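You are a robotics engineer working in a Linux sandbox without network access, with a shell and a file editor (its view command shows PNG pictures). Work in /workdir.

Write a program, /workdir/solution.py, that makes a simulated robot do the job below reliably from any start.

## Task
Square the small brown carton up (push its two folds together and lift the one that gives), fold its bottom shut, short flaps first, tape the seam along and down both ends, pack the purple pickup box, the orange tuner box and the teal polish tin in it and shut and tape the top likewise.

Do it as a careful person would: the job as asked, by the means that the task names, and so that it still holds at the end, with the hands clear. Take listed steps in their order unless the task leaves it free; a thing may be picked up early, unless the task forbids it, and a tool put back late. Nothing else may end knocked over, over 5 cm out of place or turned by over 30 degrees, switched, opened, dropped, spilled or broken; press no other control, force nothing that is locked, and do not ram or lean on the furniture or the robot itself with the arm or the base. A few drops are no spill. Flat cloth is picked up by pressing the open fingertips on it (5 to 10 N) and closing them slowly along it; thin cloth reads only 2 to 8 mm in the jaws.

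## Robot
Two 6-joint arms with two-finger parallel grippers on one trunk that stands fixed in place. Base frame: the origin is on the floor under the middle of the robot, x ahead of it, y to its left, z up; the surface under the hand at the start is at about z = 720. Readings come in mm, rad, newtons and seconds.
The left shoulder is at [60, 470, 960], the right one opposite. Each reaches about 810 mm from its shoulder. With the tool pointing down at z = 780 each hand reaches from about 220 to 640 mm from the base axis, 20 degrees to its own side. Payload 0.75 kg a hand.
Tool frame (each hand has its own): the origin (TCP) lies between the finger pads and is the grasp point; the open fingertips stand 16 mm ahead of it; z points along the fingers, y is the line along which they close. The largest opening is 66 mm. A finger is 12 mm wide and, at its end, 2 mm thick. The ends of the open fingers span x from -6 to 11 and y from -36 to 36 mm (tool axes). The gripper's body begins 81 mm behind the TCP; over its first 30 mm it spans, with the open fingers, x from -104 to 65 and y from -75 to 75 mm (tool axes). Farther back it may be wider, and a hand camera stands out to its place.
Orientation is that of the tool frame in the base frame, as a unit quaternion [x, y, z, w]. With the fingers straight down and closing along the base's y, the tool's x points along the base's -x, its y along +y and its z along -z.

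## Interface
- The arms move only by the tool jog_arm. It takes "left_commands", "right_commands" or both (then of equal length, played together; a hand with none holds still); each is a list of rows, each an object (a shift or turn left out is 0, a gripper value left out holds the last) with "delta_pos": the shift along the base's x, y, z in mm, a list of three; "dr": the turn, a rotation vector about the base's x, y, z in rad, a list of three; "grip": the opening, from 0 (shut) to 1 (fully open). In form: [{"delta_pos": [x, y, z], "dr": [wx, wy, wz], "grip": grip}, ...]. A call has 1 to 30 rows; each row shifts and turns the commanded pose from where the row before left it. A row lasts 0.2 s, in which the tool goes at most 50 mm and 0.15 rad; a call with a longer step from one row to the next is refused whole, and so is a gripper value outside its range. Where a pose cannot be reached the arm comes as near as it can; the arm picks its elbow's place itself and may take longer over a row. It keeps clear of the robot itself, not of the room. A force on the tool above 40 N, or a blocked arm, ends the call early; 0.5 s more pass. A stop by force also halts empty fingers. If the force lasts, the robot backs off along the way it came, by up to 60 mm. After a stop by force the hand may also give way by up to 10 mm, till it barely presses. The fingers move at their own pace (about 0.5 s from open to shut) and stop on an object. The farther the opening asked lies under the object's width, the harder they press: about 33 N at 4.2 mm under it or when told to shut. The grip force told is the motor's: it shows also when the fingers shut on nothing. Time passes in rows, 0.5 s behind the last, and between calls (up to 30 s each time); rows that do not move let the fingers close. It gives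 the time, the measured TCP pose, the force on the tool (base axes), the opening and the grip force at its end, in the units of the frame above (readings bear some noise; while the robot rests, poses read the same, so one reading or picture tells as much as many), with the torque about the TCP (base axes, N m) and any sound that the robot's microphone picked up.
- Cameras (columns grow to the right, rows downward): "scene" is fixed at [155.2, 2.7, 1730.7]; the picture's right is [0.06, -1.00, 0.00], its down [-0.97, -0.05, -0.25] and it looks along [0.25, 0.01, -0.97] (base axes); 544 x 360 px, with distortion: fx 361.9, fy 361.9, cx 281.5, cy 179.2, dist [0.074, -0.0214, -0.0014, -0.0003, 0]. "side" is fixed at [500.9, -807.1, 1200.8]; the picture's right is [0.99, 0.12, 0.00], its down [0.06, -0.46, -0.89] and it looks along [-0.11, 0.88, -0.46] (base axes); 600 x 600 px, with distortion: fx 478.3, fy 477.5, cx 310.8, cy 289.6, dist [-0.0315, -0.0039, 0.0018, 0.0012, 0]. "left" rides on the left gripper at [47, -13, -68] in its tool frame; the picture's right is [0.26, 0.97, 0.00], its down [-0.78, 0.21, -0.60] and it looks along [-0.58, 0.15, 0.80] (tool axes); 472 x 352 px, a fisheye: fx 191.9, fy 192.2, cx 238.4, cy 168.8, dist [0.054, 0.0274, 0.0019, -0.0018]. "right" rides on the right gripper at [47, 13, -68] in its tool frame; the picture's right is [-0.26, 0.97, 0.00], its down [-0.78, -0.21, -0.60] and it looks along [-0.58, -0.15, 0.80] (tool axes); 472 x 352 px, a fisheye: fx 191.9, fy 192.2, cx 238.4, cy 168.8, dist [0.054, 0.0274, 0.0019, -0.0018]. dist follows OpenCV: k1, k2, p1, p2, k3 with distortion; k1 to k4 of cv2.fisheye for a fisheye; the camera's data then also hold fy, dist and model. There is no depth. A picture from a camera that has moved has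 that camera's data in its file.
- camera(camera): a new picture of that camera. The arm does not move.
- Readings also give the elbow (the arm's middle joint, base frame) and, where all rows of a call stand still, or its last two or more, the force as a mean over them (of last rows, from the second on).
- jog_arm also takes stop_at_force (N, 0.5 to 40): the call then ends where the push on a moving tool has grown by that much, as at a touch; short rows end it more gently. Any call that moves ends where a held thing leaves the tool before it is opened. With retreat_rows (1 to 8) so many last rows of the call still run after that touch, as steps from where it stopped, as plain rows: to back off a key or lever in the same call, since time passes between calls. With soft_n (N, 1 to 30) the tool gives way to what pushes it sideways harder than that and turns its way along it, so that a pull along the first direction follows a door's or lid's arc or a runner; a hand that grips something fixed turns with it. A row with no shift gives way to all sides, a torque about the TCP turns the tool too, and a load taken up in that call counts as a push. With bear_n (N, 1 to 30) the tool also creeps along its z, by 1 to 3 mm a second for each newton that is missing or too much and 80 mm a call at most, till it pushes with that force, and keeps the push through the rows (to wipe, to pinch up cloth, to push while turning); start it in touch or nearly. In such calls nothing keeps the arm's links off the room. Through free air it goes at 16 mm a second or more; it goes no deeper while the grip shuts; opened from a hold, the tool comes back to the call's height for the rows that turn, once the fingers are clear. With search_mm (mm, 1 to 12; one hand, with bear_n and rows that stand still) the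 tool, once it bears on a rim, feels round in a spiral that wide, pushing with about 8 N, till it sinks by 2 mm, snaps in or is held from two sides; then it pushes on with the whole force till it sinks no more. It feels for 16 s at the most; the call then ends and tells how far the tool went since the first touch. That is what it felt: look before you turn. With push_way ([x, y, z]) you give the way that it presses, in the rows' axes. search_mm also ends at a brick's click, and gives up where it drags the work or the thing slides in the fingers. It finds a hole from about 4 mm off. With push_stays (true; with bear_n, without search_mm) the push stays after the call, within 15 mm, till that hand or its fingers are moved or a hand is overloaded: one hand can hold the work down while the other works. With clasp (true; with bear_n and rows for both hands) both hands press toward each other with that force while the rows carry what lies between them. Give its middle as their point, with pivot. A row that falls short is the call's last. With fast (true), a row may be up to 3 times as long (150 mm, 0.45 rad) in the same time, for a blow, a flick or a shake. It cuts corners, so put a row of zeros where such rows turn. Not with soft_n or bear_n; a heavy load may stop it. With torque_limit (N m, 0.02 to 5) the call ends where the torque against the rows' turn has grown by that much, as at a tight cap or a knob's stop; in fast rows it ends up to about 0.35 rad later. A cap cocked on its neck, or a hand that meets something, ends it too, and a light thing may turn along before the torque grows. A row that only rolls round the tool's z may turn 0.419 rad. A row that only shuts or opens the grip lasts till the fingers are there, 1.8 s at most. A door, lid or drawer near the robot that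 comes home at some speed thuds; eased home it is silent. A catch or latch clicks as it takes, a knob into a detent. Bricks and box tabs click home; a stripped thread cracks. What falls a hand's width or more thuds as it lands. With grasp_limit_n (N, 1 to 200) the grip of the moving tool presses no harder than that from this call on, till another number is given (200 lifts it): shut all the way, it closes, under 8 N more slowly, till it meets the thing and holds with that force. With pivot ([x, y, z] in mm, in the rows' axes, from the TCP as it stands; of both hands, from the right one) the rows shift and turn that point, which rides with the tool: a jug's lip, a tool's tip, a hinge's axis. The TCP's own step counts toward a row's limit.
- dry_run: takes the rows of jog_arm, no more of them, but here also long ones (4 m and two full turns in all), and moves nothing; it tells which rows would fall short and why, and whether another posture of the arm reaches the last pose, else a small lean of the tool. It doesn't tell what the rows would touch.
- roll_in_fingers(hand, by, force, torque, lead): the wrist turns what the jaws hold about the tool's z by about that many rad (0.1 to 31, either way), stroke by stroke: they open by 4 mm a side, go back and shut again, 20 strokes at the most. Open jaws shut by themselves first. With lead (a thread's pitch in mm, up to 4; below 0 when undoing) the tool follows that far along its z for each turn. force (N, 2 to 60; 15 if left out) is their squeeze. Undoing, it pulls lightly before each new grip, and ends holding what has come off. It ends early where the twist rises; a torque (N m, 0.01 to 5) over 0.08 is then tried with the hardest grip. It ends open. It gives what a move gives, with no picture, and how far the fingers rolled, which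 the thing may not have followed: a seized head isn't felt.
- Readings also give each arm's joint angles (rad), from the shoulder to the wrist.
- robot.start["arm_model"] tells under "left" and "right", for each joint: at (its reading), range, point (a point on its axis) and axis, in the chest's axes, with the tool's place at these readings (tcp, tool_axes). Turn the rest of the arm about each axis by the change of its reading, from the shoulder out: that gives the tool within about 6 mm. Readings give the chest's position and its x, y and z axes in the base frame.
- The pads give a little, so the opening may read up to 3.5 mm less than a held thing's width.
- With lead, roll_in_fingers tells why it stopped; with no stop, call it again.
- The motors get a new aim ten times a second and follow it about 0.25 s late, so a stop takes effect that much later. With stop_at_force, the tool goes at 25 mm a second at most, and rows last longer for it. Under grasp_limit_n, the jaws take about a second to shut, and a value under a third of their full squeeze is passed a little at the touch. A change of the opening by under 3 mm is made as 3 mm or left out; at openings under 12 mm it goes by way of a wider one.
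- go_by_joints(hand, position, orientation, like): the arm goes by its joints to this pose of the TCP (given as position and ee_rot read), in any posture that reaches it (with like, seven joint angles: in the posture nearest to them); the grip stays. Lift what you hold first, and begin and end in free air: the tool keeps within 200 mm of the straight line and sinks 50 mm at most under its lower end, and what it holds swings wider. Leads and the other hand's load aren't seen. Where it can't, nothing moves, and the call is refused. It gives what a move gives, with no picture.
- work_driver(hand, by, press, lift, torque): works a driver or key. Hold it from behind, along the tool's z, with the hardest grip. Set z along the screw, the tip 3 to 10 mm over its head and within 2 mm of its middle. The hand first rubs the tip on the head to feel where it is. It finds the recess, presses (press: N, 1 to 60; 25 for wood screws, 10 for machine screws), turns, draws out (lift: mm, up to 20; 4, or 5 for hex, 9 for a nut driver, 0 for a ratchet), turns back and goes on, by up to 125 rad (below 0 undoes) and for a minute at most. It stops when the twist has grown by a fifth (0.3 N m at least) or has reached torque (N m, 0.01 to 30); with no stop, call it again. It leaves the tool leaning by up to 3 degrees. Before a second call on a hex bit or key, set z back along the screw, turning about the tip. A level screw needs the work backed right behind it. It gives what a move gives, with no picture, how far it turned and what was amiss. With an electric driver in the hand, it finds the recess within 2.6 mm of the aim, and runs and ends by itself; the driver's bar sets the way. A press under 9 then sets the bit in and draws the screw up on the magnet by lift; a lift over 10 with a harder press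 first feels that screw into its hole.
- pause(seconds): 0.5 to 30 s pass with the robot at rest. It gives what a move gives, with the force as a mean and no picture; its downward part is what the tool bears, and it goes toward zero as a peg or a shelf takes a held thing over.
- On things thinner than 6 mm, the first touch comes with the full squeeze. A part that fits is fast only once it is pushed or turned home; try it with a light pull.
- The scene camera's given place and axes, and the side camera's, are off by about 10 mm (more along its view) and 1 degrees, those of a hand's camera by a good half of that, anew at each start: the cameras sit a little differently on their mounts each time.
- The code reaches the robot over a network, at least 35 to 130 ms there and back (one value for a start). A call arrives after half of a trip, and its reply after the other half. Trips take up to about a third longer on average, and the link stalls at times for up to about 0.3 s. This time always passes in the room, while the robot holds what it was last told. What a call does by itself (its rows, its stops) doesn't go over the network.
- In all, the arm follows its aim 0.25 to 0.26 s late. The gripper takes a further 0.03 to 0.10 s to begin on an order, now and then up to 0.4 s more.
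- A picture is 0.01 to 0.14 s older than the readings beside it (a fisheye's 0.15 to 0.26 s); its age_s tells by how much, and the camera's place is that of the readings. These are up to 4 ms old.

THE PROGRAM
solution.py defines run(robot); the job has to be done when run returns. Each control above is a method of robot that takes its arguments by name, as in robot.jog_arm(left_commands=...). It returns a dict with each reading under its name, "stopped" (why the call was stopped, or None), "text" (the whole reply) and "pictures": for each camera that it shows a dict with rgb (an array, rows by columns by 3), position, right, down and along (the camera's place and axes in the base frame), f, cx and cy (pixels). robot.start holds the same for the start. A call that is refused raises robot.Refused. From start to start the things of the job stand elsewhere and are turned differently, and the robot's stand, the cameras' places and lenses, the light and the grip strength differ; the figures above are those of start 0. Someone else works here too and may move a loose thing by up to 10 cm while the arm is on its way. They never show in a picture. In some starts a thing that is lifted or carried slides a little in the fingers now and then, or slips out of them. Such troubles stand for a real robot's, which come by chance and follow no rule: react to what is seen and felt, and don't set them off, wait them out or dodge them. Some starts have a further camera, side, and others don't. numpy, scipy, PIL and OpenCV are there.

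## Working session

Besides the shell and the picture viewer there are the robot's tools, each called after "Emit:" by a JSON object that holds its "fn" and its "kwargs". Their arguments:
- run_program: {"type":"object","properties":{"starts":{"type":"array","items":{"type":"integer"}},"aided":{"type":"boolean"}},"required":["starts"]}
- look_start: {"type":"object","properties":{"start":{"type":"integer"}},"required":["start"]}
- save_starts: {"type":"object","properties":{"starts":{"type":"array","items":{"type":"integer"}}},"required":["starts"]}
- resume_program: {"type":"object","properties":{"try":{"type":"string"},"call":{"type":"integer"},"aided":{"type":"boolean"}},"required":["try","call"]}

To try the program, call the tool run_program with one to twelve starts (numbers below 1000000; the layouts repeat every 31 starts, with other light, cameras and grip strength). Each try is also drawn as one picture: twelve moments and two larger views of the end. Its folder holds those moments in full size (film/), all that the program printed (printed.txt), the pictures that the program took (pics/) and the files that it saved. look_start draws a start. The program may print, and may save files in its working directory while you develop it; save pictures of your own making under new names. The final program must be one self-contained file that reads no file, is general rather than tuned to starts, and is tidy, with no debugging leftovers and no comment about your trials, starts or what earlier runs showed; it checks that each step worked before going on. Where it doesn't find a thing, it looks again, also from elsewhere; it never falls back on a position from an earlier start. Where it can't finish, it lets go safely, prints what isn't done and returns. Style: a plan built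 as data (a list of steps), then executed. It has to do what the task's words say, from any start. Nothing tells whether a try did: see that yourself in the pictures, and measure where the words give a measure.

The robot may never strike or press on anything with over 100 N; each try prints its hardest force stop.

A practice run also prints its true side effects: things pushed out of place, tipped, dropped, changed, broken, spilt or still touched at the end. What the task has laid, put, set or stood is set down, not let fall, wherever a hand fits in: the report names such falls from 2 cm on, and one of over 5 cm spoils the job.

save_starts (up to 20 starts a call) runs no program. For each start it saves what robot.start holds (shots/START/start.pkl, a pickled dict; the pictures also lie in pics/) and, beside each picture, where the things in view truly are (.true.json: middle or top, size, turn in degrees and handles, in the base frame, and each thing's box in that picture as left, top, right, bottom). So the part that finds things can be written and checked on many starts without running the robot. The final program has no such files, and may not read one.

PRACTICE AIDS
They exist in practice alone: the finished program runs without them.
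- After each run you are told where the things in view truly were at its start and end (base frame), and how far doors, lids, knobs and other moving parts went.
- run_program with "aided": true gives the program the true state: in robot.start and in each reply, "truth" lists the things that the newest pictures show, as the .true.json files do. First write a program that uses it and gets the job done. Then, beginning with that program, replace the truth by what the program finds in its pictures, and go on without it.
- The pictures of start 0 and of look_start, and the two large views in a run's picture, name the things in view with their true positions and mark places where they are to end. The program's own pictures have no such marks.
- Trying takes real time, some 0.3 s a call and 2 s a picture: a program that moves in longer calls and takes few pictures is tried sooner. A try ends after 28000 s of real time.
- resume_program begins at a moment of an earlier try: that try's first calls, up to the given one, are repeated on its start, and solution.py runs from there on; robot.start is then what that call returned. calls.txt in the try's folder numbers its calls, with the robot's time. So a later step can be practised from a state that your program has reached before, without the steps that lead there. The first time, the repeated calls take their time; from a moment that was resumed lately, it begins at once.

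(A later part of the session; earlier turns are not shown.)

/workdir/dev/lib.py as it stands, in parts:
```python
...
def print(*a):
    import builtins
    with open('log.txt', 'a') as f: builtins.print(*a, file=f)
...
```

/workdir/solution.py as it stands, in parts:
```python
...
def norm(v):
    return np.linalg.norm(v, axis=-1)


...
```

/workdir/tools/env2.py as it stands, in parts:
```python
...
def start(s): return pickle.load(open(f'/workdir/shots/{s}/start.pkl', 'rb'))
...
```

```bash
cd /workdir && cat src/h_flaps.py; grep -n "creased" src/*.py
```

```text
# ---------------------------------------------------------------------------------------------------------------------
# Folding the upper flaps of the standing carton
# ---------------------------------------------------------------------------------------------------------------------
FOLDING = {BOTTOM: [WORK, (373, -135, -59), (361, -135, -62)], TOP: [(397, -135, -68), WORK]}
STANCES = list(product((0, -8, 8), (54, 48, 60)))


def pinching(carton, wall, roll, bend):
    """The hand's pose with a short flap, bent so far, between its fingers."""
    hinge, out = carton.hinge(wall)
    return Pose(hinge + Z * (FLAP - 20), aim(azimuth(out) + roll, 0)).turned(np.cross(out, Z), bend, hinge)


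def set_in_place(job, goal, wall=RIGHT, bend=0):
    """Carry the carton by a short flap to the goal, then bend that flap in while turning its wall square."""
    def path(carton, roll):
        first = carton.upper_bends[wall]
        pinch, end = (pinching(place, wall, roll, first) for place in (carton, goal.sheared(carton.shear)))
        bent = [pinching(goal.sheared(shear), wall, roll, angle)
                for shear, angle in np.linspace((carton.shear, first), (95, bend), 5)[1:] if bend]
        return [replace(pinch.back(60), gap=36), pinch, pinch + Z * 14, end + Z * 14, end, *bent]

    hand = job.right
    roll = min((90, -90), key=lambda roll: job.effort({hand: path(job.carton, roll)}, 'carton'))
    job.reach(hand, path(job.carton, roll), 'carton')
    above, pinch, lifted, over, down, *bent = path(job.check('carton', hand), roll)
    job.settle({hand: above.toward(pinch, 0.25)}, speed=70)
    job.move({hand: pinch}, speed=60)
    job.grasp(hand, 'flap', 0.3, 8)
    job.settle({hand: [lifted, over]}, speed=60, spin=20)
    job.move({hand: down}, speed=25)
    sh(job, 'down', hand)
    if bend:
        job.move({hand: bent}, spin=16)
        job.wait(3)
        sh(job, 'bent', hand)
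        job.move({hand: pinching(goal.sheared(92), wall, roll, bend * 0.55)}, spin=18)
    job.let_go(hand, 40)
    job.shift({hand: -hand.at.R[:, 2] * 80}, speed=80)
    bends = job.carton.upper_bends.copy()
    bends[wall] = max(bends[wall], bend * 0.55)
    job.see('carton', *(goal.bent(*bends).sheared(shear) for shear in ((88, 79) if bend else (90,))))


def from_end(carton, hand, stance, depth, side, height, roll=0, gap=0, force=(0, 0, 0)):
    """A hand that reaches in from its own end of the carton, swerved and tilted by the stance.

    Its inner fingertip lies so far in from that end, in from the hand's own long flap, and above the hinges."""
    along = carton.axes[:, 0] * hand.side
    inward = np.cross(Z, along)
    R = aim(azimuth(along) + stance[0], stance[1])
    point = carton.middle + along * (depth - LONG / 2) + inward * (side - SHORT / 2) + Z * (LONG_HINGE + height)
    return Pose.touching(point, turn(np.cross(Z, inward), roll) @ R, TIP + Y * np.sign(R[:, 1] @ inward) * gap / 2, gap,
                         along * force[0] + inward * force[1] - Z * force[2])


def short_push(carton, hand, stance):
    bend = carton.upper_bends[LEFT if hand.side > 0 else RIGHT]
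    angles, pushes = vec(0, 15, 30, 50, 70, 90, 104), ((0, 0, 1) if bend > 15 else (3, 6, 5)) + (2, 3, 4, 4)
    arc = [from_end(carton, hand, stance, 45 * sin - 5 * cos, 70, 45 * cos + 7 * sin - 3.5,
                    force=(push * cos, 0, push * sin))
           for sin, cos, push in zip(sind(angles), cosd(angles), pushes)]
    under = [from_end(carton, hand, stance, depth, 70, height) for depth, height in (
        ((-75, 90), (-70, 24)) if bend < -12 else ((-35, 90), (-25, 42)))]
    return [*under, *arc, from_end(carton, hand, stance, 5, 70, 45), from_end(carton, hand, stance, -35, 70, 90)]


def spreading(carton, hand, stance):
    """Shut fingers inside a long flap, which bend it out of the short flaps' way."""
    return [from_end(carton, hand, (stance[0], stance[1] - 8), *place) for place in (
        (85, 30, 130), (100, 28, 52), (100, -20, 48), (100, 22, 55), (85, 22, 130))]


def forking(carton, hand, stance):
    """Open fingers astride a long flap: the inner one holds the short flap down, the outer one rolls the long flap over."""
    def on_rim(roll, gap, side, push, down=14):
        pose = from_end(carton, hand, stance, 38, side, 0, roll, gap, (0, push, down))
        finger = gripper_parts(gap, hand.side)[0 if pose.contact[1] > 0 else 1] @ pose.R.T + pose.p - pose.point()
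        tips, roots, along = finger[:4], finger[8:12], carton.axes[:, 0] * hand.side
        share = (-38 - tips @ along) / ((roots - tips) @ along)
        return pose + -Z * ((tips + (roots - tips) * share[:, None])[:, 2].min() + 2)

    return [from_end(carton, hand, stance, *place, gap=JAWS) for place in ((-35, 34, 90), (-25, 34, 36), (20, 34, 30))] + [
        on_rim(*stage) for stage in ((0, 66, 34, 0), (22, 66, 35, 1), (36, 64, 37, 4), (46, 57, 39, 5), (54, 46, 42, 4),
                                     (58, 35, 44, 3), (61, 24, 46, 2), (61, 24, 46, 0, 0), (60, 36, 45, 0, 0),
                                     (58, 48, 43, 0, 0), (56, 60, 42, 0, 0))] + [
        from_end(carton, hand, stance, depth, 42, height, 56, 60) for depth, height in ((38, 9), (-30, 14), (-40, 70))]


def long_push(carton, hand, stance):
    stance = (stance[0], stance[1] - 8)
    arc = [from_end(carton, hand, stance, 100, 46 * sind(bend) - 4 * cosd(bend), 46 * cosd(bend) + 7 * sind(bend),
                    force=(0, push * cosd(bend), push * sind(bend)))
           for bend, push in ((15, 0), (30, 2), (45, 4), (60, 5), (75, 6), (90, 8))]
    return [from_end(carton, hand, stance, 70, -20, 120), from_end(carton, hand, stance, 100, -12, 55), *arc,
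            from_end(carton, hand, stance, 100, 5, 60), from_end(carton, hand, stance, 60, -10, 130)]


def see_short_flaps(job):
    """See from both ends whether each short flap leans out, stands upright or is folded."""
    views = job.views(*job.hands, fixed=['scene'])
    for wall in RIGHT, LEFT:
        bends = job.carton.upper_bends
        shapes = [job.carton.bent(*np.where(np.arange(4) == wall, bend, bends)) for bend in (-35, 0, 28, 62)]
        job.look('carton', views, shapes)


def best_stance(job, carton, hand, moves):
    """The least cost at which the hand makes the moves, and the stance for it."""
    return min((job.effort({hand: moves(carton, hand, stance)}, 'carton') + k / 50, stance)
               for k, stance in enumerate(STANCES))


def folding_site(job):
    """The first place for folding with room for the carton, and for the right hand if it stands a little farther."""
    def cost(place):
        x, y, yaw = place
        room, farther = room_at(job, *site(job, *place)), standing_carton(*site(job, x + 12, y, yaw + 4), TOP)
        return best_stance(job, farther, job.right, forking)[0] + 4 * lack(room, 25) + 0.8 * places.index(place)

    places = FOLDING[job.carton.upper_end]
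    return min(places, key=cost)


def take_stance(job, moves):
    """Bring both hands to where they can best make the moves, and give their paths after a last look."""
    stances = {hand: best_stance(job, job.carton, hand, moves)[1] for hand in job.hands}
    for hand in job.hands:
        job.reach(hand, moves(job.carton, hand, stances[hand]), 'carton')
    log('  stances', *stances.values())
    if job.carton.upper_bends[[FRONT, BACK]].max() < 15:
        see_short_flaps(job)
    carton = job.check('carton', *job.hands)
    return list(zip(*(moves(carton, hand, stances[hand]) for hand in job.hands)))


def follow(job, pairs, bearing=False, **options):
    """Move both hands on, then make up for how far each has been pushed aside. Bearing hands find their own height."""
    job.move(job.both(pairs), **options)
    sh(job, '', *job.hands)
    for hand in job.hands:
        hand.sag = hand.sag - np.clip(at_height(hand.miss, 0) * 0.4, -3, 3)
        if bearing:
            hand.learn(Z * np.clip(hand.miss[2], -5, 5))


def spread_long_flaps(job):
    _, inside, out, back, clear = take_stance(job, spreading)
    job.settle(job.both([inside]), speed=70)
    follow(job, [out], speed=30)
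    job.move(job.both([back, clear]), speed=70)
    job.see('carton', job.carton.bent(*job.carton.upper_bends * (0, 1, 0, 1) - (8, 0, 8, 0)))


def push_short_flaps(job, start, ready, *rest):
    """Push both short flaps in from either end, unless they catch on the long ones."""
    *arc, back, clear = rest
    job.settle(job.both([ready]))
    follow(job, arc[:3], speed=25)
    if sum(hand.miss @ job.carton.axes[:, 0] * -hand.side for hand in job.hands) > 24:
        job.move(job.both([ready, start]), speed=60)
    else:
        follow(job, arc[3:5], speed=30)
        follow(job, arc[5:], speed=30)
        job.wait(4)
        job.release(*job.hands)
        job.move(job.both([back, clear]), speed=80)
        job.things['carton'] = job.carton.bent(0, 62, 0, 62)
    job.see('carton')


def fold_short_flaps(job):
    place = folding_site(job)
    for wall in RIGHT, LEFT:
        if job.carton.upper_end == BOTTOM and (wall not in job.creased or job.carton.shear < 80):
            set_in_place(job, standing_carton(*site(job, *place), BOTTOM), wall, 51)
            job.creased.add(wall)
    if abs(job.carton.shear - 90) > 10:
        raise Trouble('the walls do not stand square')
    for again in (False, True, True):
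        bring(job, *place, ease=1 + again)
        path = take_stance(job, short_push)
        front, right, back, left = job.carton.upper_bends
        if min(right, left) > 42:
            return
        if again or max(front, back) > 8:
            spread_long_flaps(job)
            path = take_stance(job, short_push)
        push_short_flaps(job, *path)
    raise Trouble('a short flap has not stayed folded')


def roll_long_flaps(job):
    """Roll the long flaps part of the way over the short ones, which would else stand in their way."""
    _, ready, over, *rolls, loose, out, clear = take_stance(job, forking)
    job.settle(job.both([ready]))
    job.move(job.both([over]), speed=50)
    sags, pressing, easing = [hand.sag for hand in job.hands], rolls[:-4], rolls[-4:]
    try:
        for pair in pressing:
            follow(job, [pair], bearing=True, speed=35, spin=20)
        job.wait(5)
    except Trouble as trouble:
        print(f'rolling the long flaps: {trouble}')
        easing = easing[1:]
    job.left.sag, job.right.sag = sags
    for pair in easing:
        job.move(job.both([pair]), speed=40)
        sh(job, 'eased', *job.hands)
    job.move(job.both([loose]), speed=30)
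    sh(job, 'loose', *job.hands)
    job.move(job.both([out, clear]), speed=60)
    job.see('carton', *(job.carton.bent(long, short, long, short) for long, short in ((27, 85), (12, 72), (0, 62))))
    if job.carton.upper_bends[[FRONT, BACK]].min() < 12:
        raise Trouble('a long flap has not come over the short ones')


def fold_long_flaps(job):
    roomy = max(best_stance(job, job.carton, hand, forking)[0] for hand in job.hands) < 1.6
    bring(job, *folding_site(job), ease=1 + roomy)
    if job.carton.upper_bends[[FRONT, BACK]].min() < 20:
        roll_long_flaps(job)
    _, ready, *arc, back, clear = take_stance(job, long_push)
    job.settle(job.both([ready]))
    for part in (arc[:2], arc[2:4], arc[4:]):
        follow(job, part, speed=30)
    job.wait(5)
    job.release(*job.hands)
    job.move(job.both([back, clear]), speed=80)
    job.see('carton', job.carton.bent(54, 87, 54, 87), job.carton.bent(30, 80, 30, 80))
    if job.carton.upper_bends[[FRONT, BACK]].min() < 42:
        raise Trouble('a long flap has not stayed folded')
src/d_things.py:247:        creased, loose = self.bends.ravel() > 15, np.repeat(self.bends[:, [FRONT, BACK]].min(1) < 82, 4)
src/d_things.py:249:        return Outline(np.concatenate([edges[:4, 1], edges[4:, 1:][loose].reshape(-1, 2, 3), edges[4:, 0][creased],
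src/f_job.py:69:        self.work, self.creased, self.doubted, self.packed = None, set(), [], {}
src/h_flaps.py:177:        if job.carton.upper_end == BOTTOM and (wall not in job.creased or job.carton.shear < 80):
src/h_flaps.py:179:            job.creased.add(wall)
```

```bash
cd /workdir && cat src/g_square.py | head -267; grep -l "square the carton up: stopped" runs/*/log.txt runs/*/printed.txt | tr '\n' ' '
```

```text
# ---------------------------------------------------------------------------------------------------------------------
# Squaring the carton up and standing it on end
# ---------------------------------------------------------------------------------------------------------------------
WORK = (385, -135, -57)
PUSH, DIP = 18, 48
SHEARS = (86, 80, 92, 74, 68, 55, 30, 2)

# Stages of opening the carton: the angle between its walls, and the push of the folds toward each other.
OPENING = [(8, PUSH), (14, PUSH), (20, 15), (30, 10), (38, 7),
           *((angle, 5) for angle in range(45, 121, 5)), (125, 6), (131, 7)]


def squeezing(fold, way, angle, widest, push):
    """Both hands at the folds of the lying carton, which stands open by the angle and has been open by the widest."""
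    share, rise = np.interp(widest, (40, 100), (0, 1)), 0.75 * max(0, angle - 90)
    hinge = at_height(fold, TABLE) + way * (LONG + 45 * share)
    hang = Z * np.interp(angle, (45, 70), (0, 10))
    near = hinge + hang / 2 - LONG * (way * cosd(rise) - Z * sind(rise))
    far = hinge + hang + Z * 2 + SHORT * (way * cosd(angle - rise) + Z * sind(angle - rise))
    force = unit(far - near) * push
    backstop = aim(azimuth(way), np.interp(widest, (40, 75, 125), (18, 40, 44)))
    lifter = aim(azimuth(-way), np.interp(angle, (45, 90, 125), (24, 56, 66)))
    return (Pose.touching(near - way * 12 + Z * min(4, 20 * share), backstop, TIP_LOW, 40,
                          force * 0.75 - Z * 14 * (widest <= 40 and push > 0)),
            Pose.touching(far, lifter, TIP_HIGH, 40, -force))


def opening_paths(job, carton):
    way = carton.axes[:, 0]
    fold = carton.at(-1, -1) - way * 9
    first = squeezing(fold, way, carton.shear, carton.shear, 0)
    stages = [squeezing(fold, way, angle, angle, push) for angle, push in ((2, PUSH), (40, 7), (75, 5), (100, 5), (131, 7))]
    return job.both([(first[0] + Z * 60, first[1] + (way * 18 + Z * 60)), *stages, squeezing(fold, way, 60, 131, 0)])


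def raising(job, carton):
    """The right hand's way to a pinch on the lying carton's short bottom flap, and on with it till it stands."""
    out, goal = carton.axes[:, 2], standing_carton(*job.work, BOTTOM).moved([0, 0, 180])
    x, z = out * sind(DIP) - carton.slant * cosd(DIP), -out * cosd(DIP) - carton.slant * sind(DIP)
    point = carton.hinge(RIGHT, BOTTOM)[0] + out * (FLAP - 22) - carton.slant * 12
    pinch = Pose(point, np.column_stack([x, np.cross(z, x), z]), 40)
    whole = turn_between(carton.axes, goal.axes)
    stages = [replace(carton, middle=carton.middle + Z * 60)] + [
        replace(carton, middle=at_height(carton.middle + (goal.middle - carton.middle) * share, TABLE + 185),
                axes=rotation(whole * share) @ carton.axes) for share in np.linspace(0, 1, 7)[1:]]
    return [pinch + (Z * 40 - z * 66), pinch.back(60), pinch] + [carton.holding(pinch, stage) for stage in [*stages, goal]]


def opening_effort(job, carton):
    tube = carton.moved([*carton.axes[:2, 0] * 36, 0]).sheared(82)
    others = job.obstacles('carton')
    return (job.effort(opening_paths(job, carton), 'carton') + job.effort({job.right: raising(job, tube)}, 'carton') / 2
            + lack(room_for(carton, others), 25) + lack(room_for(tube, [PLATE, *others]), 25))


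def sliding(job, carton, goal):
    """The cost and the flat carton's places on its way to the goal: straight, or in a bow round what is in the way."""
    def bowed(bow):
        places = [carton.moved([way[0] * share ** bow, way[1] * share ** (1 / bow), whole * share])
                  for share in np.linspace(0, 1, 5)]
        return lack(min(room_for(place, job.obstacles('carton')) for place in places[1:-1]), 10) + abs(bow - 1) / 50, places

    way, whole = goal.middle - carton.middle, wrap(goal.yaw - carton.yaw)
    return min(map(bowed, (1, 2, 0.5) if norm(way) > 20 else (1,)), key=lambda option: option[0])


def dragging(job, carton, goal):
    """The cost and the poses of pressing on the flat carton and sliding it to the goal. A turn takes both hands."""
    def paths(bearing, lean):
        off_axis = bearing - whole / 2 - carton.yaw
        reach = 1 / max(abs(cosd(off_axis)) / 155, abs(sind(off_axis)) / 102)
        spokes = {job.left: (0, reach, lean), job.right: (180, 100, 10)} if abs(whole) > 1 else {job.right: (94, 0, 0)}
        poses = {hand: [] for hand in spokes}
        for place, (hand, (offset, radius, tilt)) in product(places, spokes.items()):
            spoke = bearing + offset + wrap(place.yaw - carton.yaw) - whole / 2
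            point = at_height(place.middle + heading(spoke) * radius, TABLE + 9)
            poses[hand].append(Pose.touching(point, aim(spoke + 180, tilt), TIP_LOW, JAWS, -Z * (8 if radius else 13)))
        poses = {hand: [replace(path[0] + Z * 50, force=(0, 0, 0)), *path] for hand, path in poses.items()}
        return crowding + job.effort(poses, 'carton') + abs(bearing - 116) / 200 + (lean - 12) / 60, poses

    whole, (crowding, places) = wrap(goal.yaw - carton.yaw), sliding(job, carton, goal)
    options = product((116, 102, 88), (12, 26)) if abs(whole) > 1 else [(116, 12)]
    return min((paths(*option) for option in options), key=lambda option: option[0])


def drag(job, goal):
    _, paths = dragging(job, job.carton, goal)
    for hand, path in paths.items():
        job.reach(hand, path, 'carton')
    job.check('carton')
    job.settle({hand: path[0] + -Z * 36 for hand, path in paths.items()})
    for hand, path in paths.items():
        job.feel(hand, path[1])
    job.settle({hand: path[1:] for hand, path in paths.items()}, within=4, speed=45, spin=14)
    sh(job, 'slid to %s %d' % (goal.middle.round(), goal.yaw), *paths)
    job.release(*paths)
    job.shift({hand: Z * 50 for hand in paths})
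    job.see('carton', goal)


def with_gun_aside(job, best_place):
    """The least cost of a piece of work and its place, after sliding the gun aside if it is in the way."""
    def cost(by):
        roomier = copy(job)
        roomier.things = {**job.things, 'gun': job.gun_home.moved([0, -by, 0])}
        return best_place(roomier)[0] + by / 100

    best = best_place(job)
    if best[0] > 1:
        least, by = min((cost(by), by) for by in (60, 95))
        if least < best[0]:
            slide_gun(job, job.gun_home.moved([0, -by, 0]))
            return best_place(job)
    return best


def lay_out(job):
    """Slide the flat carton to where both hands have room to square it up."""
    def placed(place, yaw):
        return job.carton.placed(vec(*place[:2], 0), yaw)

    def turning_effort(place):
        room = min(room_for(placed(place, yaw + needed * share), job.obstacles('carton')) for share in np.linspace(0, 1, 7))
        return dragging(job, placed(place, yaw), placed(place, yaw + stroke))[0] + lack(room, 20) + norm(place - here) / 400

    def best_place(job):
        """A place that also serves when the carton comes to lie a little askew."""
        def effort(values, askew=0):
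            return opening_effort(job, placed(values, values[2] + askew))

        _, first = minimise(effort, range(385, 480, 30), range(-240, -90, 35), range(-100, -50, 15))
        return descend(lambda values: effort(values, -4) + effort(values, 4), first, (15, 15, 6))

    if not job.carton.flat:
        return
    _, best = with_gun_aside(job, best_place)
    least = opening_effort(job, placed(best, best[2]))
    log('  best', best, round(least, 2), 'now', round(opening_effort(job, job.carton), 2))
    for slack in np.linspace(0.15, 1, 14):
        here, yaw, needed = job.carton.middle[:2], job.carton.yaw, wrap(best[2] - job.carton.yaw)
        stroke = np.clip(needed, -45, 45)
        if not job.carton.flat or opening_effort(job, job.carton) < least + slack:
            return
        cost, place = descend(lambda place: opening_effort(job, placed(place, yaw)), best[:2], (16, 16))
        if cost < least + slack - 0.05 or abs(needed) < 3:
            if norm(here - place) < 8:
                return
            drag(job, placed(place, yaw))
        elif needed == stroke and dragging(job, job.carton, placed(best, best[2]))[0] < 0.6:
            drag(job, placed(best, best[2]))
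        else:
            cost, hub = minimise(turning_effort, range(300, 440, 40), range(-220, -80, 40))
            drag(job, placed(hub, yaw + stroke * (norm(here - hub) < 16 or turning_effort(here) < cost + 0.3)))
    raise Trouble('the flat carton does not slide as it should')


def square_up(job):
    """Push the two folds together, lift the right one and bend the walls so far over that they stay open."""
    left, right = job.hands
    job.work = site(job, *WORK)
    if job.carton.shear > 62:
        return
    lay_out(job)
    for hand, path in opening_paths(job, job.carton).items():
        job.reach(hand, path, 'carton')
    carton = job.check('carton', left, right)
    way, start = carton.axes[:, 0], 2 if carton.flat else carton.shear
    fold = carton.at(-1, -1) - way * 9
    backstop, lifter = squeezing(fold, way, start, min(start, 40), 0)
    job.settle({left: backstop + Z * 11, right: lifter + (way * 18 + Z * 9)})
    job.feel(left, backstop)
    if carton.flat:
        job.feel(right, lifter + (way * 18 - Z * 1.6))
        job.move({right: lifter + way * 18}, speed=15)
        sh(job, 'down %s %s' % (left.bias, right.bias), left, right)
        for push in (0.1, 4, 11, PUSH, PUSH):
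            job.move(job.both([squeezing(fold, way, 2, 2, push)]), speed=20)
            off = right.at.p - right.goal.p
            sh(job, 'ramp', left, right)
            if left.at.p[2] > left.goal.p[2] + 5 or norm(left.at.p - left.goal.p) > 20:
                raise Trouble('the left fingers have slipped over the fold')
            right.learn(way * (off @ way))
            right.sag = right.sag - Z * np.clip(off[2] / 2, -2, 2)
    stages = [(start, 0)] * (not carton.flat) + [stage for stage in OPENING if stage[0] >= start]
    for part in (stages[:2], stages[2:5], stages[5:]):
        job.move(job.both([squeezing(fold, way, angle, angle, push) for angle, push in part]), speed=40)
        rs(job, 'th%d' % part[-1][0])
        if right.miss @ way < -24:
            raise Trouble('the right fingers have slipped over the fold')
    job.wait(9)
    job.move(job.both([squeezing(fold, way, angle, 131, max(0, angle - 70) / 18) for angle in range(125, 59, -5)]), speed=50)
    job.shift({left: Z * 6 - way * 10, right: way * 50})
    job.shift({left: Z * 150 - way * 30, right: Z * 60})
    job.things['carton'] = tube = carton.moved([*way[:2] * 36, 0]).sheared(80)
    if job.see('carton', *map(tube.sheared, SHEARS)).shear <= 62:
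        raise Trouble('the carton has not opened')


def make_room(job):
    """Push the lying carton along by its upper flap's edge, till the hand fits between it and the robot."""
    def room(by):
        q = hand.track(raising(job, job.carton.moved([*-out[:2] * by, 0]))[:3], False)[0]
        return hand.clearance(q, [], 40).min()

    hand = job.right
    for _ in range(3):
        out = job.carton.axes[:, 2]
        if room(0) > 13:
            return
        by = next((by for by in range(10, 130, 5) if room(by) > 22), 130)
        edge = Pose.touching(job.carton.hinge(BACK, BOTTOM)[0] + out * FLAP - Z * 14, aim(azimuth(-out), 12), TIP_HIGH, JAWS)
        above, ready, end = edge + (out * 22 + Z * 50), edge + out * 22, edge + -out * by
        job.reach(hand, [above, ready, end], 'carton')
        job.check('carton')
        job.settle({hand: ready}, speed=70)
        job.settle({hand: end}, speed=30)
        sh(job, 'nudged %d' % by, hand)
        job.move({hand: [end + out * 20, end + (out * 20 + Z * 50)]}, speed=70)
        job.see('carton', job.carton.moved([*-out[:2] * by, 0]))
    raise Trouble('the carton lies too near the robot')


def stand_up(job):
    """Pinch a bottom flap and stand the carton on its top flaps."""
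    hand = job.right
    if not job.carton.lying:
        return
    make_room(job)
    job.reach(hand, raising(job, job.carton), 'carton')
    _, before, pinch, *carry, end = raising(job, job.check('carton', hand))
    job.settle({hand: [before, pinch]}, speed=70)
    job.grasp(hand, 'flap', 0.3, 8)
    sh(job, 'pinched', hand)
    job.move({hand: carry[0]}, speed=70)
    job.settle({hand: [*carry[1:], end + Z * 12]}, speed=110, spin=28)
    sh(job, 'low', hand)
    job.move({hand: end}, speed=20)
    job.let_go(hand, 36)
    sh(job, 'down', hand)
    job.shift({hand: -end.R[:, 2] * 80}, speed=80)
    job.things['carton'] = stood = standing_carton(*job.work, BOTTOM)
    job.see('carton', *(stood.sheared(shear) for shear in (76, 64, 88)))


def cornering(carton, hand, tilt, back=0, push=0):
    """Open fingers astride an upright edge: the far left one for the left hand, the near right one for the right hand."""
    along = carton.axes[:, 0] * hand.side
    across, height = np.cross(along, Z), 34 if carton.upper_end == TOP else -12
    corner = carton.middle - along * (LONG / 2 + CARD) - across * (SHORT / 2 + CARD) + Z * height
    return Pose.touching(corner + unit(along + across) * (20 - back), aim(azimuth(along + across), tilt), TIP_HIGH, 40,
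                         unit(along * LONG + across * SHORT) * push)


def room_at(job, x, y, yaw):
    return room_for(standing_carton(x, y, yaw, TOP), job.obstacles('carton', *goods()))


def site(job, x, y, yaw):
    """A place for the standing carton, shifted sideways as far as the things beside it call for."""
    def cost(shift):
        return lack(room_at(job, x, y + shift, yaw), 36) + abs(shift) / 120

    return x, y + min(range(-30, 61, 5), key=cost), yaw


runs/080_start37/log.txt runs/095_start139/log.txt runs/097_start3018/log.txt runs/106_start3102/printed.txt runs/108_start3120/printed.txt runs/108_start3122/printed.txt 
```

```bash
cd /workdir && for s in 3120 3122; do echo == $s; sed -n '55,175p' runs/108_start$s/calls.txt | awk '{printf "%s:%s:%s ", $1,$2,substr($4,1,3)}'; echo; ls runs/108_start$s/pics | grep png | sort -n | sed 's/.png//' | awk -F_ '$1>55 && $1<200' | tr '\n' ' '; echo; done
```

```text
== 3120
55:114.2:cam 56:114.3:cam 57:126.7:jog 58:131.7:jog 59:131.8:cam 60:131.8:cam 61:133.2:jog 62:134.0:jog 63:134.8:jog 64:135.8:jog 65:138.2:jog 66:139.2:jog 67:140.3:jog 68:144.4:jog 69:145.2:jog 70:145.9:jog 71:148.5:jog 72:154.1:jog 73:154.9:go_ 74:157.5:jog 75:162.4:jog 76:162.5:cam 77:162.6:cam 78:182.7:jog 79:188.1:jog 80:189.2:pau 81:189.3:cam 82:189.4:cam 83:189.5:cam 84:189.6:cam 85:190.8:jog 86:191.6:jog 87:192.4:jog 88:193.4:jog 89:195.6:jog 90:196.6:jog 91:198.5:jog 92:199.4:jog 93:201.4:jog 94:202.4:jog 95:203.8:jog 96:205.2:jog 97:206.1:jog 98:207.4:jog 99:209.8:jog 100:216.5:jog 101:218.2:jog 102:227.8:pau 103:234.0:jog 104:235.0:jog 105:236.9:jog 106:241.9:jog 107:247.1:jog 108:247.2:cam 109:247.3:cam 110:252.2:jog 111:255.6:go_ 112:257.0:jog 113:258.1:pau 114:258.2:cam 115:258.3:cam 116:258.4:cam 117:261.1:jog 118:261.8:jog 119:262.8:jog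 120:264.4:jog 121:271.1:jog 122:272.3:jog 123:273.1:jog 124:274.2:jog 125:275.2:jog 126:276.8:jog 127:278.1:jog 128:281.4:go_ 129:282.1:jog 130:282.2:cam 131:282.3:cam 132:288.9:jog 133:290.0:pau 134:290.1:cam 135:290.2:cam 136:290.3:cam 137:291.6:jog 138:292.4:jog 139:293.3:jog 140:294.7:jog 141:295.6:jog 142:297.8:jog 143:298.6:jog 144:299.8:jog 145:304.4:jog 146:308.0:pau 147:310.0:jog 148:311.0:jog 149:312.7:jog 150:316.6:jog 151:316.7:cam 152:316.8:cam 153:323.2:jog 154:324.3:pau 155:324.4:cam 156:324.5:cam 157:324.6:cam 158:325.8:jog 159:326.6:jog 160:328.0:jog 161:329.0:jog 162:330.2:jog 163:331.0:jog 164:331.8:jog 165:333.0:jog 166:336.8:jog 167:340.4:pau 168:342.4:jog 169:343.5:jog 170:345.1:jog 171:349.6:jog 172:349.7:cam 173:349.8:cam 174:357.5:jog 175:363.3:jog 
059_right 062_scene 063_side 065_scene 066_side 067_left 069_scene 070_side 071_right 075_scene 076_side 095_scene 096_side 101_scene 102_side 103_left 104_right 132_scene 133_side 138_scene 139_side 140_right 155_scene 156_side 159_scene 160_side 161_right 177_scene 178_side 181_scene 182_side 183_right 199_scene 
== 3122
55:112.9:cam 56:113.0:cam 57:127.6:jog 58:132.3:jog 59:132.4:cam 60:132.4:cam 61:133.5:jog 62:134.3:jog 63:135.1:jog 64:136.0:jog 65:137.7:jog 66:138.7:jog 67:139.8:jog 68:143.5:jog 69:144.3:jog 70:145.1:jog 71:151.4:jog 72:152.2:go_ 73:154.7:jog 74:159.9:jog 75:160.7:go_ 76:160.7:cam 77:160.8:cam 78:177.9:jog 79:178.0:cam 80:178.1:cam 81:179.2:jog 82:179.9:jog 83:180.7:jog 84:181.7:jog 85:183.1:jog 86:185.1:jog 87:185.8:jog 88:186.6:jog 89:187.8:jog 90:188.7:jog 91:194.1:jog 92:194.1:cam 93:194.2:cam 94:201.8:jog 95:207.1:jog 96:208.2:pau 97:208.3:cam 98:208.3:cam 99:208.4:cam 100:208.5:cam 101:210.0:jog 102:210.8:jog 103:211.6:jog 104:212.6:jog 105:214.7:jog 106:215.7:jog 107:217.5:jog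 108:218.2:jog 109:220.2:jog 110:221.4:jog 111:222.8:jog 112:224.1:jog 113:224.9:jog 114:226.3:jog 115:228.7:jog 116:235.3:jog 117:237.1:jog 118:246.6:pau 119:252.8:jog 120:253.9:jog 121:255.7:jog 122:260.8:jog 123:266.2:jog 124:266.3:cam 125:266.3:cam 126:270.2:jog 127:273.5:go_ 128:274.9:jog 129:276.0:pau 130:276.0:cam 131:276.1:cam 132:276.2:cam 133:278.8:jog 134:279.6:jog 135:280.6:jog 136:282.2:jog 137:288.8:jog 138:290.2:jog 139:290.9:jog 140:291.7:jog 141:292.9:jog 142:293.8:jog 143:295.4:jog 144:296.8:jog 145:300.1:go_ 146:300.9:jog 147:300.9:cam 148:301.0:cam 149:306.9:jog 150:307.9:pau 151:308.0:cam 152:308.1:cam 153:308.1:cam 154:309.4:jog 155:310.2:jog 156:311.5:jog 157:312.5:jog 158:314.3:jog 159:315.5:jog 160:320.1:jog 161:323.6:pau 162:325.6:jog 163:326.6:jog 164:328.2:jog 165:332.1:jog 166:332.2:cam 167:332.2:cam 168:338.7:jog 169:339.7:pau 170:339.8:cam 171:339.9:cam 172:340.0:cam 173:341.2:jog 174:342.1:jog 175:343.5:jog 
058_right 061_scene 062_side 064_scene 065_side 066_left 068_scene 069_side 070_right 074_scene 075_side 094_scene 095_side 098_scene 099_side 112_scene 113_side 118_scene 119_side 120_left 121_right 149_scene 150_side 155_scene 156_side 157_right 173_scene 174_side 177_scene 178_side 179_right 193_scene 194_side 197_scene 198_side 199_right 
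```

```bash
cd /workdir && for d in 080_start37 095_start139 097_start3018; do echo == $d; grep -B8 -A6 "square the carton up: stopped" runs/$d/log.txt | cut -c1-260; done; cat runs/106_start3102/printed.txt; grep -h "force on the tool passed" runs/09*/log.txt runs/10*/log.txt runs/10*/printed.txt | cut -c1-120 | sort | uniq -c | sort -rn | head -40
```

```text
== 080_start37
108  look carton m0.60 n315 err [-1 -1 0] th0 C[484 -86 726] d-77 th2
116 down [0 0 2.7] [0 0 -0.6] l e[0 0 0] f[0 0 0] o40 r e[1 1 -2] f[4 0 1] o40 C[484 -86 726] d-77 th2
117 ramp l e[-4 1 0] f[4 -6 10] o40 r e[1 2 0] f[-2 -1 1] o40 C[481 -76 726] d-77 th2
118 ramp l e[-4 2 0] f[-1 4 4] o40 r e[1 3 0] f[0 -5 0] o40 C[480 -73 726] d-78 th2
119 ramp l e[-3 3 0] f[-4 12 2] o40 r e[2 1 -1] f[-1 -14 2] o40 C[481 -71 726] d-78 th2
120 ramp l e[-2 4 0] f[-5 17 1] o40 r e[3 1 0] f[3 -18 -1] o40 C[482 -70 727] d-78 th2
121 ramp l e[-2 5 0] f[-6 18 1] o40 r e[3 1 0] f[1 -20 -1] o40 C[482 -70 727] d-78 th2
122  ! stopped in row 3 (right hand): the arm was blocked (hand on something outside); the commanded pose is now the 
122 square the carton up: stopped in row 3 (right hand): the arm was blocked (hand on something outside); the commanded pose is now the measured one
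122 TROUBLE [('square_up', 1509), ('move', 358), ('send', 353)] 
127  l e[0 0 0] f[1 0 1] o40 r e[0 0 0] f[-3 -1 2] o40 C[483 -70 726] d-78 th2
134  look carton m0.72 n222 err [-1 0 0] th0 C[483 -70 726] d-78 th2
134  best [497.5 -95.6 -81.2] 2.0 now 2.4
138  look carton m0.70 n150 err [-1 -1 0] th0 C[483 -70 726] d-78 th2
147 slid to [498 -96 726] -81 l e[-2 -1 0] f[-2 3 12] r e[1 -1 1] f[-8 -2 7] C[496 -94 726] d-81 th2
== 095_start139
0 == 0 look round and calibrate t0
56  gauge [-1.3 0.3 0] c[0 0 -1] b[4 -1 -1] p[3 -2 -2] o[3 -1 -1] t[2 -3 0] g[-6 0 0]
56 == 1 square the carton up t119
56  best [448.8 -183.1 -75.6] 0.9 now 4.1
60  look carton m0.73 n149 err [0 -1 -1] th0 C[315 -186 726] d-87 th2
68  ! stopped in row 4 (right hand): the force on the tool passed its limit at 42 N (the readings are from after the 
68 square the carton up: stopped in row 4 (right hand): the force on the tool passed its limit at 42 N (the readings are from after the stop); the commanded pose is now the measured one
68 TROUBLE [('square_up', 1646), ('lay_out', 1633), ('drag', 1588), ('settle', 383)] 
73  l e[0 0 0] f[0 -1 4] r e[1 0 0] f[1 0 4] o62 C[318 -187 726] d-86 th2
81  look carton m0.74 n206 err [-1 0 -1] th0 C[318 -188 726] d-86 th2
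81  best [448.8 -183.1 -75.6] 0.9 now 4.1
85  look carton m0.71 n143 err [-1 -1 -1] th0 C[318 -187 726] d-86 th2
95 slid to [449 -183 726] -75 l e[0 -1 0] f[0 -8 7] r e[0 -2 0] f[-7 -3 20] o65 C[447 -185 726] d-75 th2
== 097_start3018
66 slid to [451 -78 726] -97 r e[2 -1 0] f[0 6 14] C[451 -80 726] d-97 th2
71  look carton m0.73 n261 err [0 0 0] th0 C[450 -84 726] d-97 th2
74  look carton m0.74 n218 err [0 0 0] th0 C[450 -84 726] d-97 th2
82 slid to [455 -90 726] -97 r e[2 -3 0] f[0 6 11] C[459 -95 726] d-97 th2
87  look carton m0.73 n262 err [-1 0 0] th0 C[460 -94 726] d-97 th2
94  look carton m0.69 n403 err [-1 0 0] th0 C[460 -94 726] d-97 th2
102 down [0 0 -2.9] [0 0 2.1] l e[0 0 0] f[-1 0 0] o40 r e[3 -2 -2] f[-1 -2 9] o40 C[460 -94 726] d-97 th2
103  ! stopped in row 7 (right hand): the force on the tool passed its limit at 40 N (the readings are from after the 
103 square the carton up: stopped in row 7 (right hand): the force on the tool passed its limit at 40 N (the readings are from after the stop); the commanded pose is now the measured one
103 TROUBLE [('square_up', 1661), ('move', 369), ('send', 364)] 
108  l e[0 0 0] f[-2 1 2] o40 r e[0 0 0] f[-5 -2 8] o39 C[460 -94 726] d-97 th2
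116  look carton m0.73 n262 err [0 0 0] th0 C[460 -94 726] d-97 th2
116  best [475 -117.5 -85] 0.6 now 0.8
120  look carton m0.71 n203 err [-1 0 0] th0 C[460 -94 726] d-97 th2
130 slid to [475 -118 726] -85 l e[-5 -5 -2] f[6 -2 4] r e[2 -2 0] f[-4 -5 15] C[477 -121 726] d-84 th2
square the carton up: stopped in row 21 (right hand): the arm was blocked (hand on something outside); the commanded pose is now the measured one
pack the orange box: stopped in row 5 (right hand): the held thing left the tool; the commanded pose is now the measured one
tape the top: stopped in row 6 (right hand): the held thing left the tool; the commanded pose is now the measured one
The carton is packed, shut and taped.
      1 square the carton up: stopped in row 18 (right hand): the force on the tool passed its limit at 40 N (the readings are f
      1 square the carton up: stopped in row 15 (right hand): the force on the tool passed its limit at 40 N (the readings are f
      1 730 fold the long top flaps: stopped in row 2 (left hand): the force on the tool passed its limit at 40 N (the readings 
      1 730  ! stopped in row 2 (left hand): the force on the tool passed its limit at 40 N (the readings are from after the 
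      1 68 square the carton up: stopped in row 4 (right hand): the force on the tool passed its limit at 42 N (the readings are
      1 68  ! stopped in row 4 (right hand): the force on the tool passed its limit at 42 N (the readings are from after the 
      1 376 tape the bottom: stopped in row 22 (right hand): the force on the tool passed its limit at 40 N (the readings are fr
      1 376  ! stopped in row 22 (right hand): the force on the tool passed its limit at 40 N (the readings are from after th 
      1 334 tape the bottom: stopped in row 3 (left hand): the force on the tool passed its limit at 40 N (the readings are from
      1 334  ! stopped in row 3 (left hand): the force on the tool passed its limit at 40 N (the readings are from after the hea
      1 310 tape the bottom: stopped in row 8 (right hand): the force on the tool passed its limit at 40 N (the readings are fro
      1 310  ! stopped in row 8 (right hand): the force on the tool passed its limit at 40 N (the readings are from after the 
      1 103 square the carton up: stopped in row 7 (right hand): the force on the tool passed its limit at 40 N (the readings ar
      1 103  ! stopped in row 7 (right hand): the force on the tool passed its limit at 40 N (the readings are from after the 
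```

```bash
cd /workdir && cat > probe.py <<'E'
def run(robot):
    print(robot.start['text'])
    for c in ('scene', 'side', 'right', 'left'):
        try: robot.camera(camera=c)
        except robot.Refused: pass
E
cp probe.py solution.py
```

```text
(no output)
```

Emit:
{"fn": "resume_program", "kwargs": {"try": "108_start3120", "call": 71, "aided": true}}

```text
start 3120: the program ran to its end; ended at 149 s after 4 calls; force stops 1, the hardest at 40 N; side effects: order carton back top is still touched; picture: runs/109_start3120/film.png
truly, at the start (base frame, mm): small brown carton middle [410.0, -100.0, 722.0], turned -107.0 degrees; purple pickup box middle [380.0, 343.0, 749.0], turned 54.0 degrees; small brown carton inside top [368.0, -87.0, 793.0], turned -107.0 degrees; orange tuner box middle [455.0, 284.0, 751.0], turned 47.0 degrees; teal polish tin middle [529.0, 224.0, 754.0], turned 51.0 degrees; small brown carton left bottom flap middle [342.0, -42.0, 728.0], turned to 0.0 degrees (shut 90.0, open 0.0); small brown carton front bottom flap middle [328.0, -74.0, 722.0], turned to 0.0 degrees (shut 90.0, open 0.0); small brown carton left wall middle [421.0, -67.0, 728.0], turned to 2.0 degrees (shut 90.0, open 0.0); small brown carton back bottom flap middle [286.0, -208.0, 731.0], turned to 0.0 degrees (shut 90.0, open 0.0); small brown carton back wall middle [369.0, -234.0, 731.0], turned to 178.0 degrees (shut 90.0, open 0.0); order board middle [455.0, 284.0, 724.0], turned 51.0 degrees; small brown carton left top flap middle [499.0, -91.0, 728.0], turned to 0.0 degrees (shut 90.0, open 0.0); small brown carton right bottom flap middle [279.0, -243.0, 724.0], turned to -0.0 degrees (shut 90.0, open 0.0); small brown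 carton front top flap middle [493.0, -126.0, 722.0], turned to 0.0 degrees (shut 90.0, open 0.0); small brown carton right wall middle [358.0, -267.0, 724.0], turned to 2.0 degrees (shut 90.0, open 0.0); small brown carton back top flap middle [451.0, -259.0, 731.0], turned to 0.0 degrees (shut 90.0, open 0.0)
truly, at the end (base frame, mm): small brown carton middle [442.0, -46.0, 725.0], turned -89.0 degrees; purple pickup box middle [380.0, 343.0, 749.0], turned 54.0 degrees; small brown carton inside top [398.0, -49.0, 797.0], turned -89.0 degrees; orange tuner box middle [455.0, 284.0, 751.0], turned 47.0 degrees; teal polish tin middle [529.0, 224.0, 754.0], turned 51.0 degrees; small brown carton back top flap middle [531.0, -185.0, 729.0], turned to 0.4 degrees (shut 90.0, open 0.0); small brown carton back wall middle [445.0, -186.0, 729.0], turned to 178.0 degrees (shut 90.0, open 0.0); small brown carton right top flap middle [528.0, -220.0, 722.0], turned to 0.0 degrees (shut 90.0, open 0.0); small brown carton right wall middle [445.0, -221.0, 722.0], turned to 2.0 degrees (shut 90.0, open 0.0); small brown carton left bottom flap middle [359.0, -13.0, 733.0], turned to 0.3 degrees (shut 90.0, open 0.0); small brown carton back bottom flap middle [358.0, -188.0, 729.0], turned to 0.0 degrees (shut 90.0, open 0.0); small brown carton right bottom flap middle [363.0, -223.0, 722.0], turned to -0.0 degrees (shut 90.0, open 0.0); small brown carton front top flap middle [529.0, -45.0, 725.0], turned to 0.1 degrees (shut 90.0, open 0.0); small brown carton front bottom flap middle [356.0, -48.0, 726.0], turned to 0.0 degrees (shut 90.0, open 0.0); small brown carton left wall middle [442.0, -11.0, 733.0], turned to 2.0 degrees (shut 90.0, open 0.0); small brown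 carton left top flap middle [524.0, -10.0, 733.0], turned to -0.1 degrees (shut 90.0, open 0.0)
truly, parts that move: small brown carton left bottom flap turns from 90 (shut) to 0 (open) degrees: 0 at the start, 0 to 0.4 on the way, 0.3 at the end; small brown carton front bottom flap turns from 90 (shut) to 0 (open) degrees: 0 at the start, 0 to 0 on the way, 0 at the end; small brown carton left wall turns from 90 (shut) to 0 (open) degrees: 2 at the start, 2 to 2 on the way, 2 at the end; small brown carton back bottom flap turns from 90 (shut) to 0 (open) degrees: 0 at the start, 0 to 0 on the way, 0 at the end; small brown carton back wall turns from 90 (shut) to 0 (open) degrees: 178 at the start, 178 to 178 on the way, 178 at the end; small brown carton left top flap turns from 90 (shut) to 0 (open) degrees: 0 at the start, -0.1 to 0 on the way, -0.1 at the end; small brown carton right bottom flap turns from 90 (shut) to 0 (open) degrees: -0 at the start, -0 to -0 on the way, -0 at the end; small brown carton front top flap turns from 90 (shut) to 0 (open) degrees: 0 at the start, 0 to 0.1 on the way, 0.1 at the end
clock: 148.5
left_position: [331.9, 51.6, 847.4]
left_ee_rot: [0.486, 0.87, -0.032, 0.076]
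left_ft_force: [-0.2, -0.1, -1.6]
left_moment: [-0.03, -0.05, -0.01]
left_opening: 66.0
left_gripper_force: 0.0
left_joint angles: [1.0, 0.531, 0.0, 1.541, -0.017, 0.908, -0.01]
left_elbow: [170.0, 298.8, 1189.0]
right_position: [493.0, -190.7, 749.2]
right_ee_rot: [0.895, -0.438, -0.08, -0.02]
right_ft_force: [3.7, 1.9, 1.4]
right_moment: [0.03, -0.03, 0.02]
right_opening: 66.0
right_gripper_force: 0.0
right_joint angles: [0.513, 0.888, 0.0, 1.234, 0.175, 1.086, -1.808]
right_elbow: [296.1, -336.8, 1103.1]
left joints allow a turn about the tool's z of: [2.967, -2.967]
chest position: [-0.0, -0.0, 959.9]
chest axes: [[1.0, 0.0, 0.0], [0.0, 1.0, 0.0], [0.0, 0.0, 1.0]]
stops so far: 1, the hardest at 40 N
```

Emit:
{"fn": "resume_program", "kwargs": {"try": "108_start3120", "call": 70, "aided": true}}

```text
start 3120: the program ran to its end; ended at 146 s after 4 calls; force stops 1, the hardest at 40 N; side effects: order carton back top is still touched; order carton front bottom is still touched; picture: runs/110_start3120/film.png
truly, at the start (base frame, mm): small brown carton middle [410.0, -100.0, 722.0], turned -107.0 degrees; purple pickup box middle [380.0, 343.0, 749.0], turned 54.0 degrees; small brown carton inside top [368.0, -87.0, 793.0], turned -107.0 degrees; orange tuner box middle [455.0, 284.0, 751.0], turned 47.0 degrees; teal polish tin middle [529.0, 224.0, 754.0], turned 51.0 degrees; small brown carton left bottom flap middle [342.0, -42.0, 728.0], turned to 0.0 degrees (shut 90.0, open 0.0); small brown carton front bottom flap middle [328.0, -74.0, 722.0], turned to 0.0 degrees (shut 90.0, open 0.0); small brown carton left wall middle [421.0, -67.0, 728.0], turned to 2.0 degrees (shut 90.0, open 0.0); small brown carton back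 bottom flap middle [286.0, -208.0, 731.0], turned to 0.0 degrees (shut 90.0, open 0.0); small brown carton back wall middle [369.0, -234.0, 731.0], turned to 178.0 degrees (shut 90.0, open 0.0); order board middle [455.0, 284.0, 724.0], turned 51.0 degrees; small brown carton left top flap middle [499.0, -91.0, 728.0], turned to 0.0 degrees (shut 90.0, open 0.0); small brown carton right bottom flap middle [279.0, -243.0, 724.0], turned to -0.0 degrees (shut 90.0, open 0.0); small brown carton front top flap middle [493.0, -126.0, 722.0], turned to 0.0 degrees (shut 90.0, open 0.0); small brown carton right wall middle [358.0, -267.0, 724.0], turned to 2.0 degrees (shut 90.0, open 0.0); small brown carton back top flap middle [451.0, -259.0, 731.0], turned to 0.0 degrees (shut 90.0, open 0.0)
truly, at the end (base frame, mm): purple pickup box middle [380.0, 343.0, 749.0], turned 54.0 degrees; small brown carton inside top [397.0, -50.0, 797.0], turned -89.0 degrees; orange tuner box middle [455.0, 284.0, 751.0], turned 47.0 degrees; teal polish tin middle [529.0, 224.0, 754.0], turned 51.0 degrees; small brown carton back top flap middle [531.0, -185.0, 729.0], turned to 0.4 degrees (shut 90.0, open 0.0); small brown carton back wall middle [445.0, -187.0, 729.0], turned to 178.0 degrees (shut 90.0, open 0.0); small brown carton right top flap middle [528.0, -220.0, 722.0], turned to 0.0 degrees (shut 90.0, open 0.0); small brown carton left bottom flap middle [359.0, -13.0, 733.0], turned to 0.3 degrees (shut 90.0, open 0.0); small brown carton right wall middle [446.0, -222.0, 722.0], turned to 2.0 degrees (shut 90.0, open 0.0); small brown carton front bottom flap middle [356.0, -48.0, 726.0], turned to 0.0 degrees (shut 90.0, open 0.0); small brown carton left wall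 middle [441.0, -12.0, 733.0], turned to 2.0 degrees (shut 90.0, open 0.0); small brown carton back bottom flap middle [359.0, -188.0, 729.0], turned to 0.0 degrees (shut 90.0, open 0.0); small brown carton right bottom flap middle [363.0, -223.0, 722.0], turned to -0.0 degrees (shut 90.0, open 0.0); small brown carton front top flap middle [528.0, -45.0, 725.0], turned to 0.1 degrees (shut 90.0, open 0.0); small brown carton left top flap middle [524.0, -10.0, 733.0], turned to -0.1 degrees (shut 90.0, open 0.0); red tape gun middle [448.0, -460.0, 749.0], turned -11.0 degrees
truly, parts that move: small brown carton left bottom flap turns from 90 (shut) to 0 (open) degrees: 0 at the start, 0 to 0.4 on the way, 0.3 at the end; small brown carton front bottom flap turns from 90 (shut) to 0 (open) degrees: 0 at the start, 0 to 0 on the way, 0 at the end; small brown carton left wall turns from 90 (shut) to 0 (open) degrees: 2 at the start, 2 to 2 on the way, 2 at the end; small brown carton back bottom flap turns from 90 (shut) to 0 (open) degrees: 0 at the start, 0 to 0 on the way, 0 at the end; small brown carton back wall turns from 90 (shut) to 0 (open) degrees: 178 at the start, 178 to 178 on the way, 178 at the end; small brown carton left top flap turns from 90 (shut) to 0 (open) degrees: 0 at the start, -0.1 to 0 on the way, -0.1 at the end; small brown carton right bottom flap turns from 90 (shut) to 0 (open) degrees: -0 at the start, -0 to -0 on the way, -0 at the end; small brown carton front top flap turns from 90 (shut) to 0 (open) degrees: 0 at the start, 0 to 0.1 on the way, 0.1 at the end
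clock: 145.9
left_position: [335.6, 43.5, 740.5]
left_ee_rot: [0.489, 0.868, -0.037, 0.077]
left_ft_force: [-0.1, 0.0, -0.2]
left_moment: [0.1, 0.04, -0.01]
left_opening: 66.0
left_gripper_force: 0.0
left_joint angles: [1.0, 0.759, 0.0, 1.539, -0.012, 0.674, -0.019]
left_elbow: [195.0, 259.8, 1137.0]
right_position: [493.2, -190.5, 749.2]
right_ee_rot: [0.896, -0.437, -0.081, -0.02]
right_ft_force: [4.3, 2.5, 1.8]
right_moment: [0.03, -0.04, 0.03]
right_opening: 66.0
right_gripper_force: 0.0
right_joint angles: [0.513, 0.888, 0.0, 1.232, 0.176, 1.086, -1.81]
right_elbow: [296.1, -336.8, 1103.1]
left joints allow a turn about the tool's z of: [2.967, -2.967]
chest position: [-0.0, -0.0, 959.9]
chest axes: [[1.0, 0.0, 0.0], [0.0, 1.0, 0.0], [0.0, 0.0, 1.0]]
stops so far: 1, the hardest at 40 N
```

```bash
cd /workdir && cat > probe.py <<'E'
def run(robot):
    print(' | '.join(l for l in robot.start['text'].split('\n') if 'chest' not in l))
E
cp probe.py solution.py; grep -h "slid to" runs/10[0-7]*/log.txt runs/09[6-9]*/log.txt | python3 -c "
import sys,re,numpy as np
L=[];R=[];S=[]
for l in sys.stdin:
    f=[np.array(x.split(),float) for x in re.findall(r'f\[([^\]]*)\]',l)]
    if len(f)==2: L.append(f[0]);R.append(f[1])
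    else: S.append(f[0])
for n,A in (('left',L),('right',R),('single',S)):
    A=np.array(A); print(n,len(A),'fz',np.percentile(A[:,2],[0,10,50,90,99,100]),'norm',np.percentile(np.linalg.norm(A,axis=1),[50,90,99,100]).round())
"
```

```text
left 58 fz [ 0.    1.7   6.5  19.   21.43 22.  ] norm [10. 23. 25. 26.]
right 58 fz [ 0.    4.7  16.   21.   26.44 31.  ] norm [17. 23. 30. 34.]
single 41 fz [ 5.   7.  12.  26.  28.6 29. ] norm [14. 28. 32. 32.]
```

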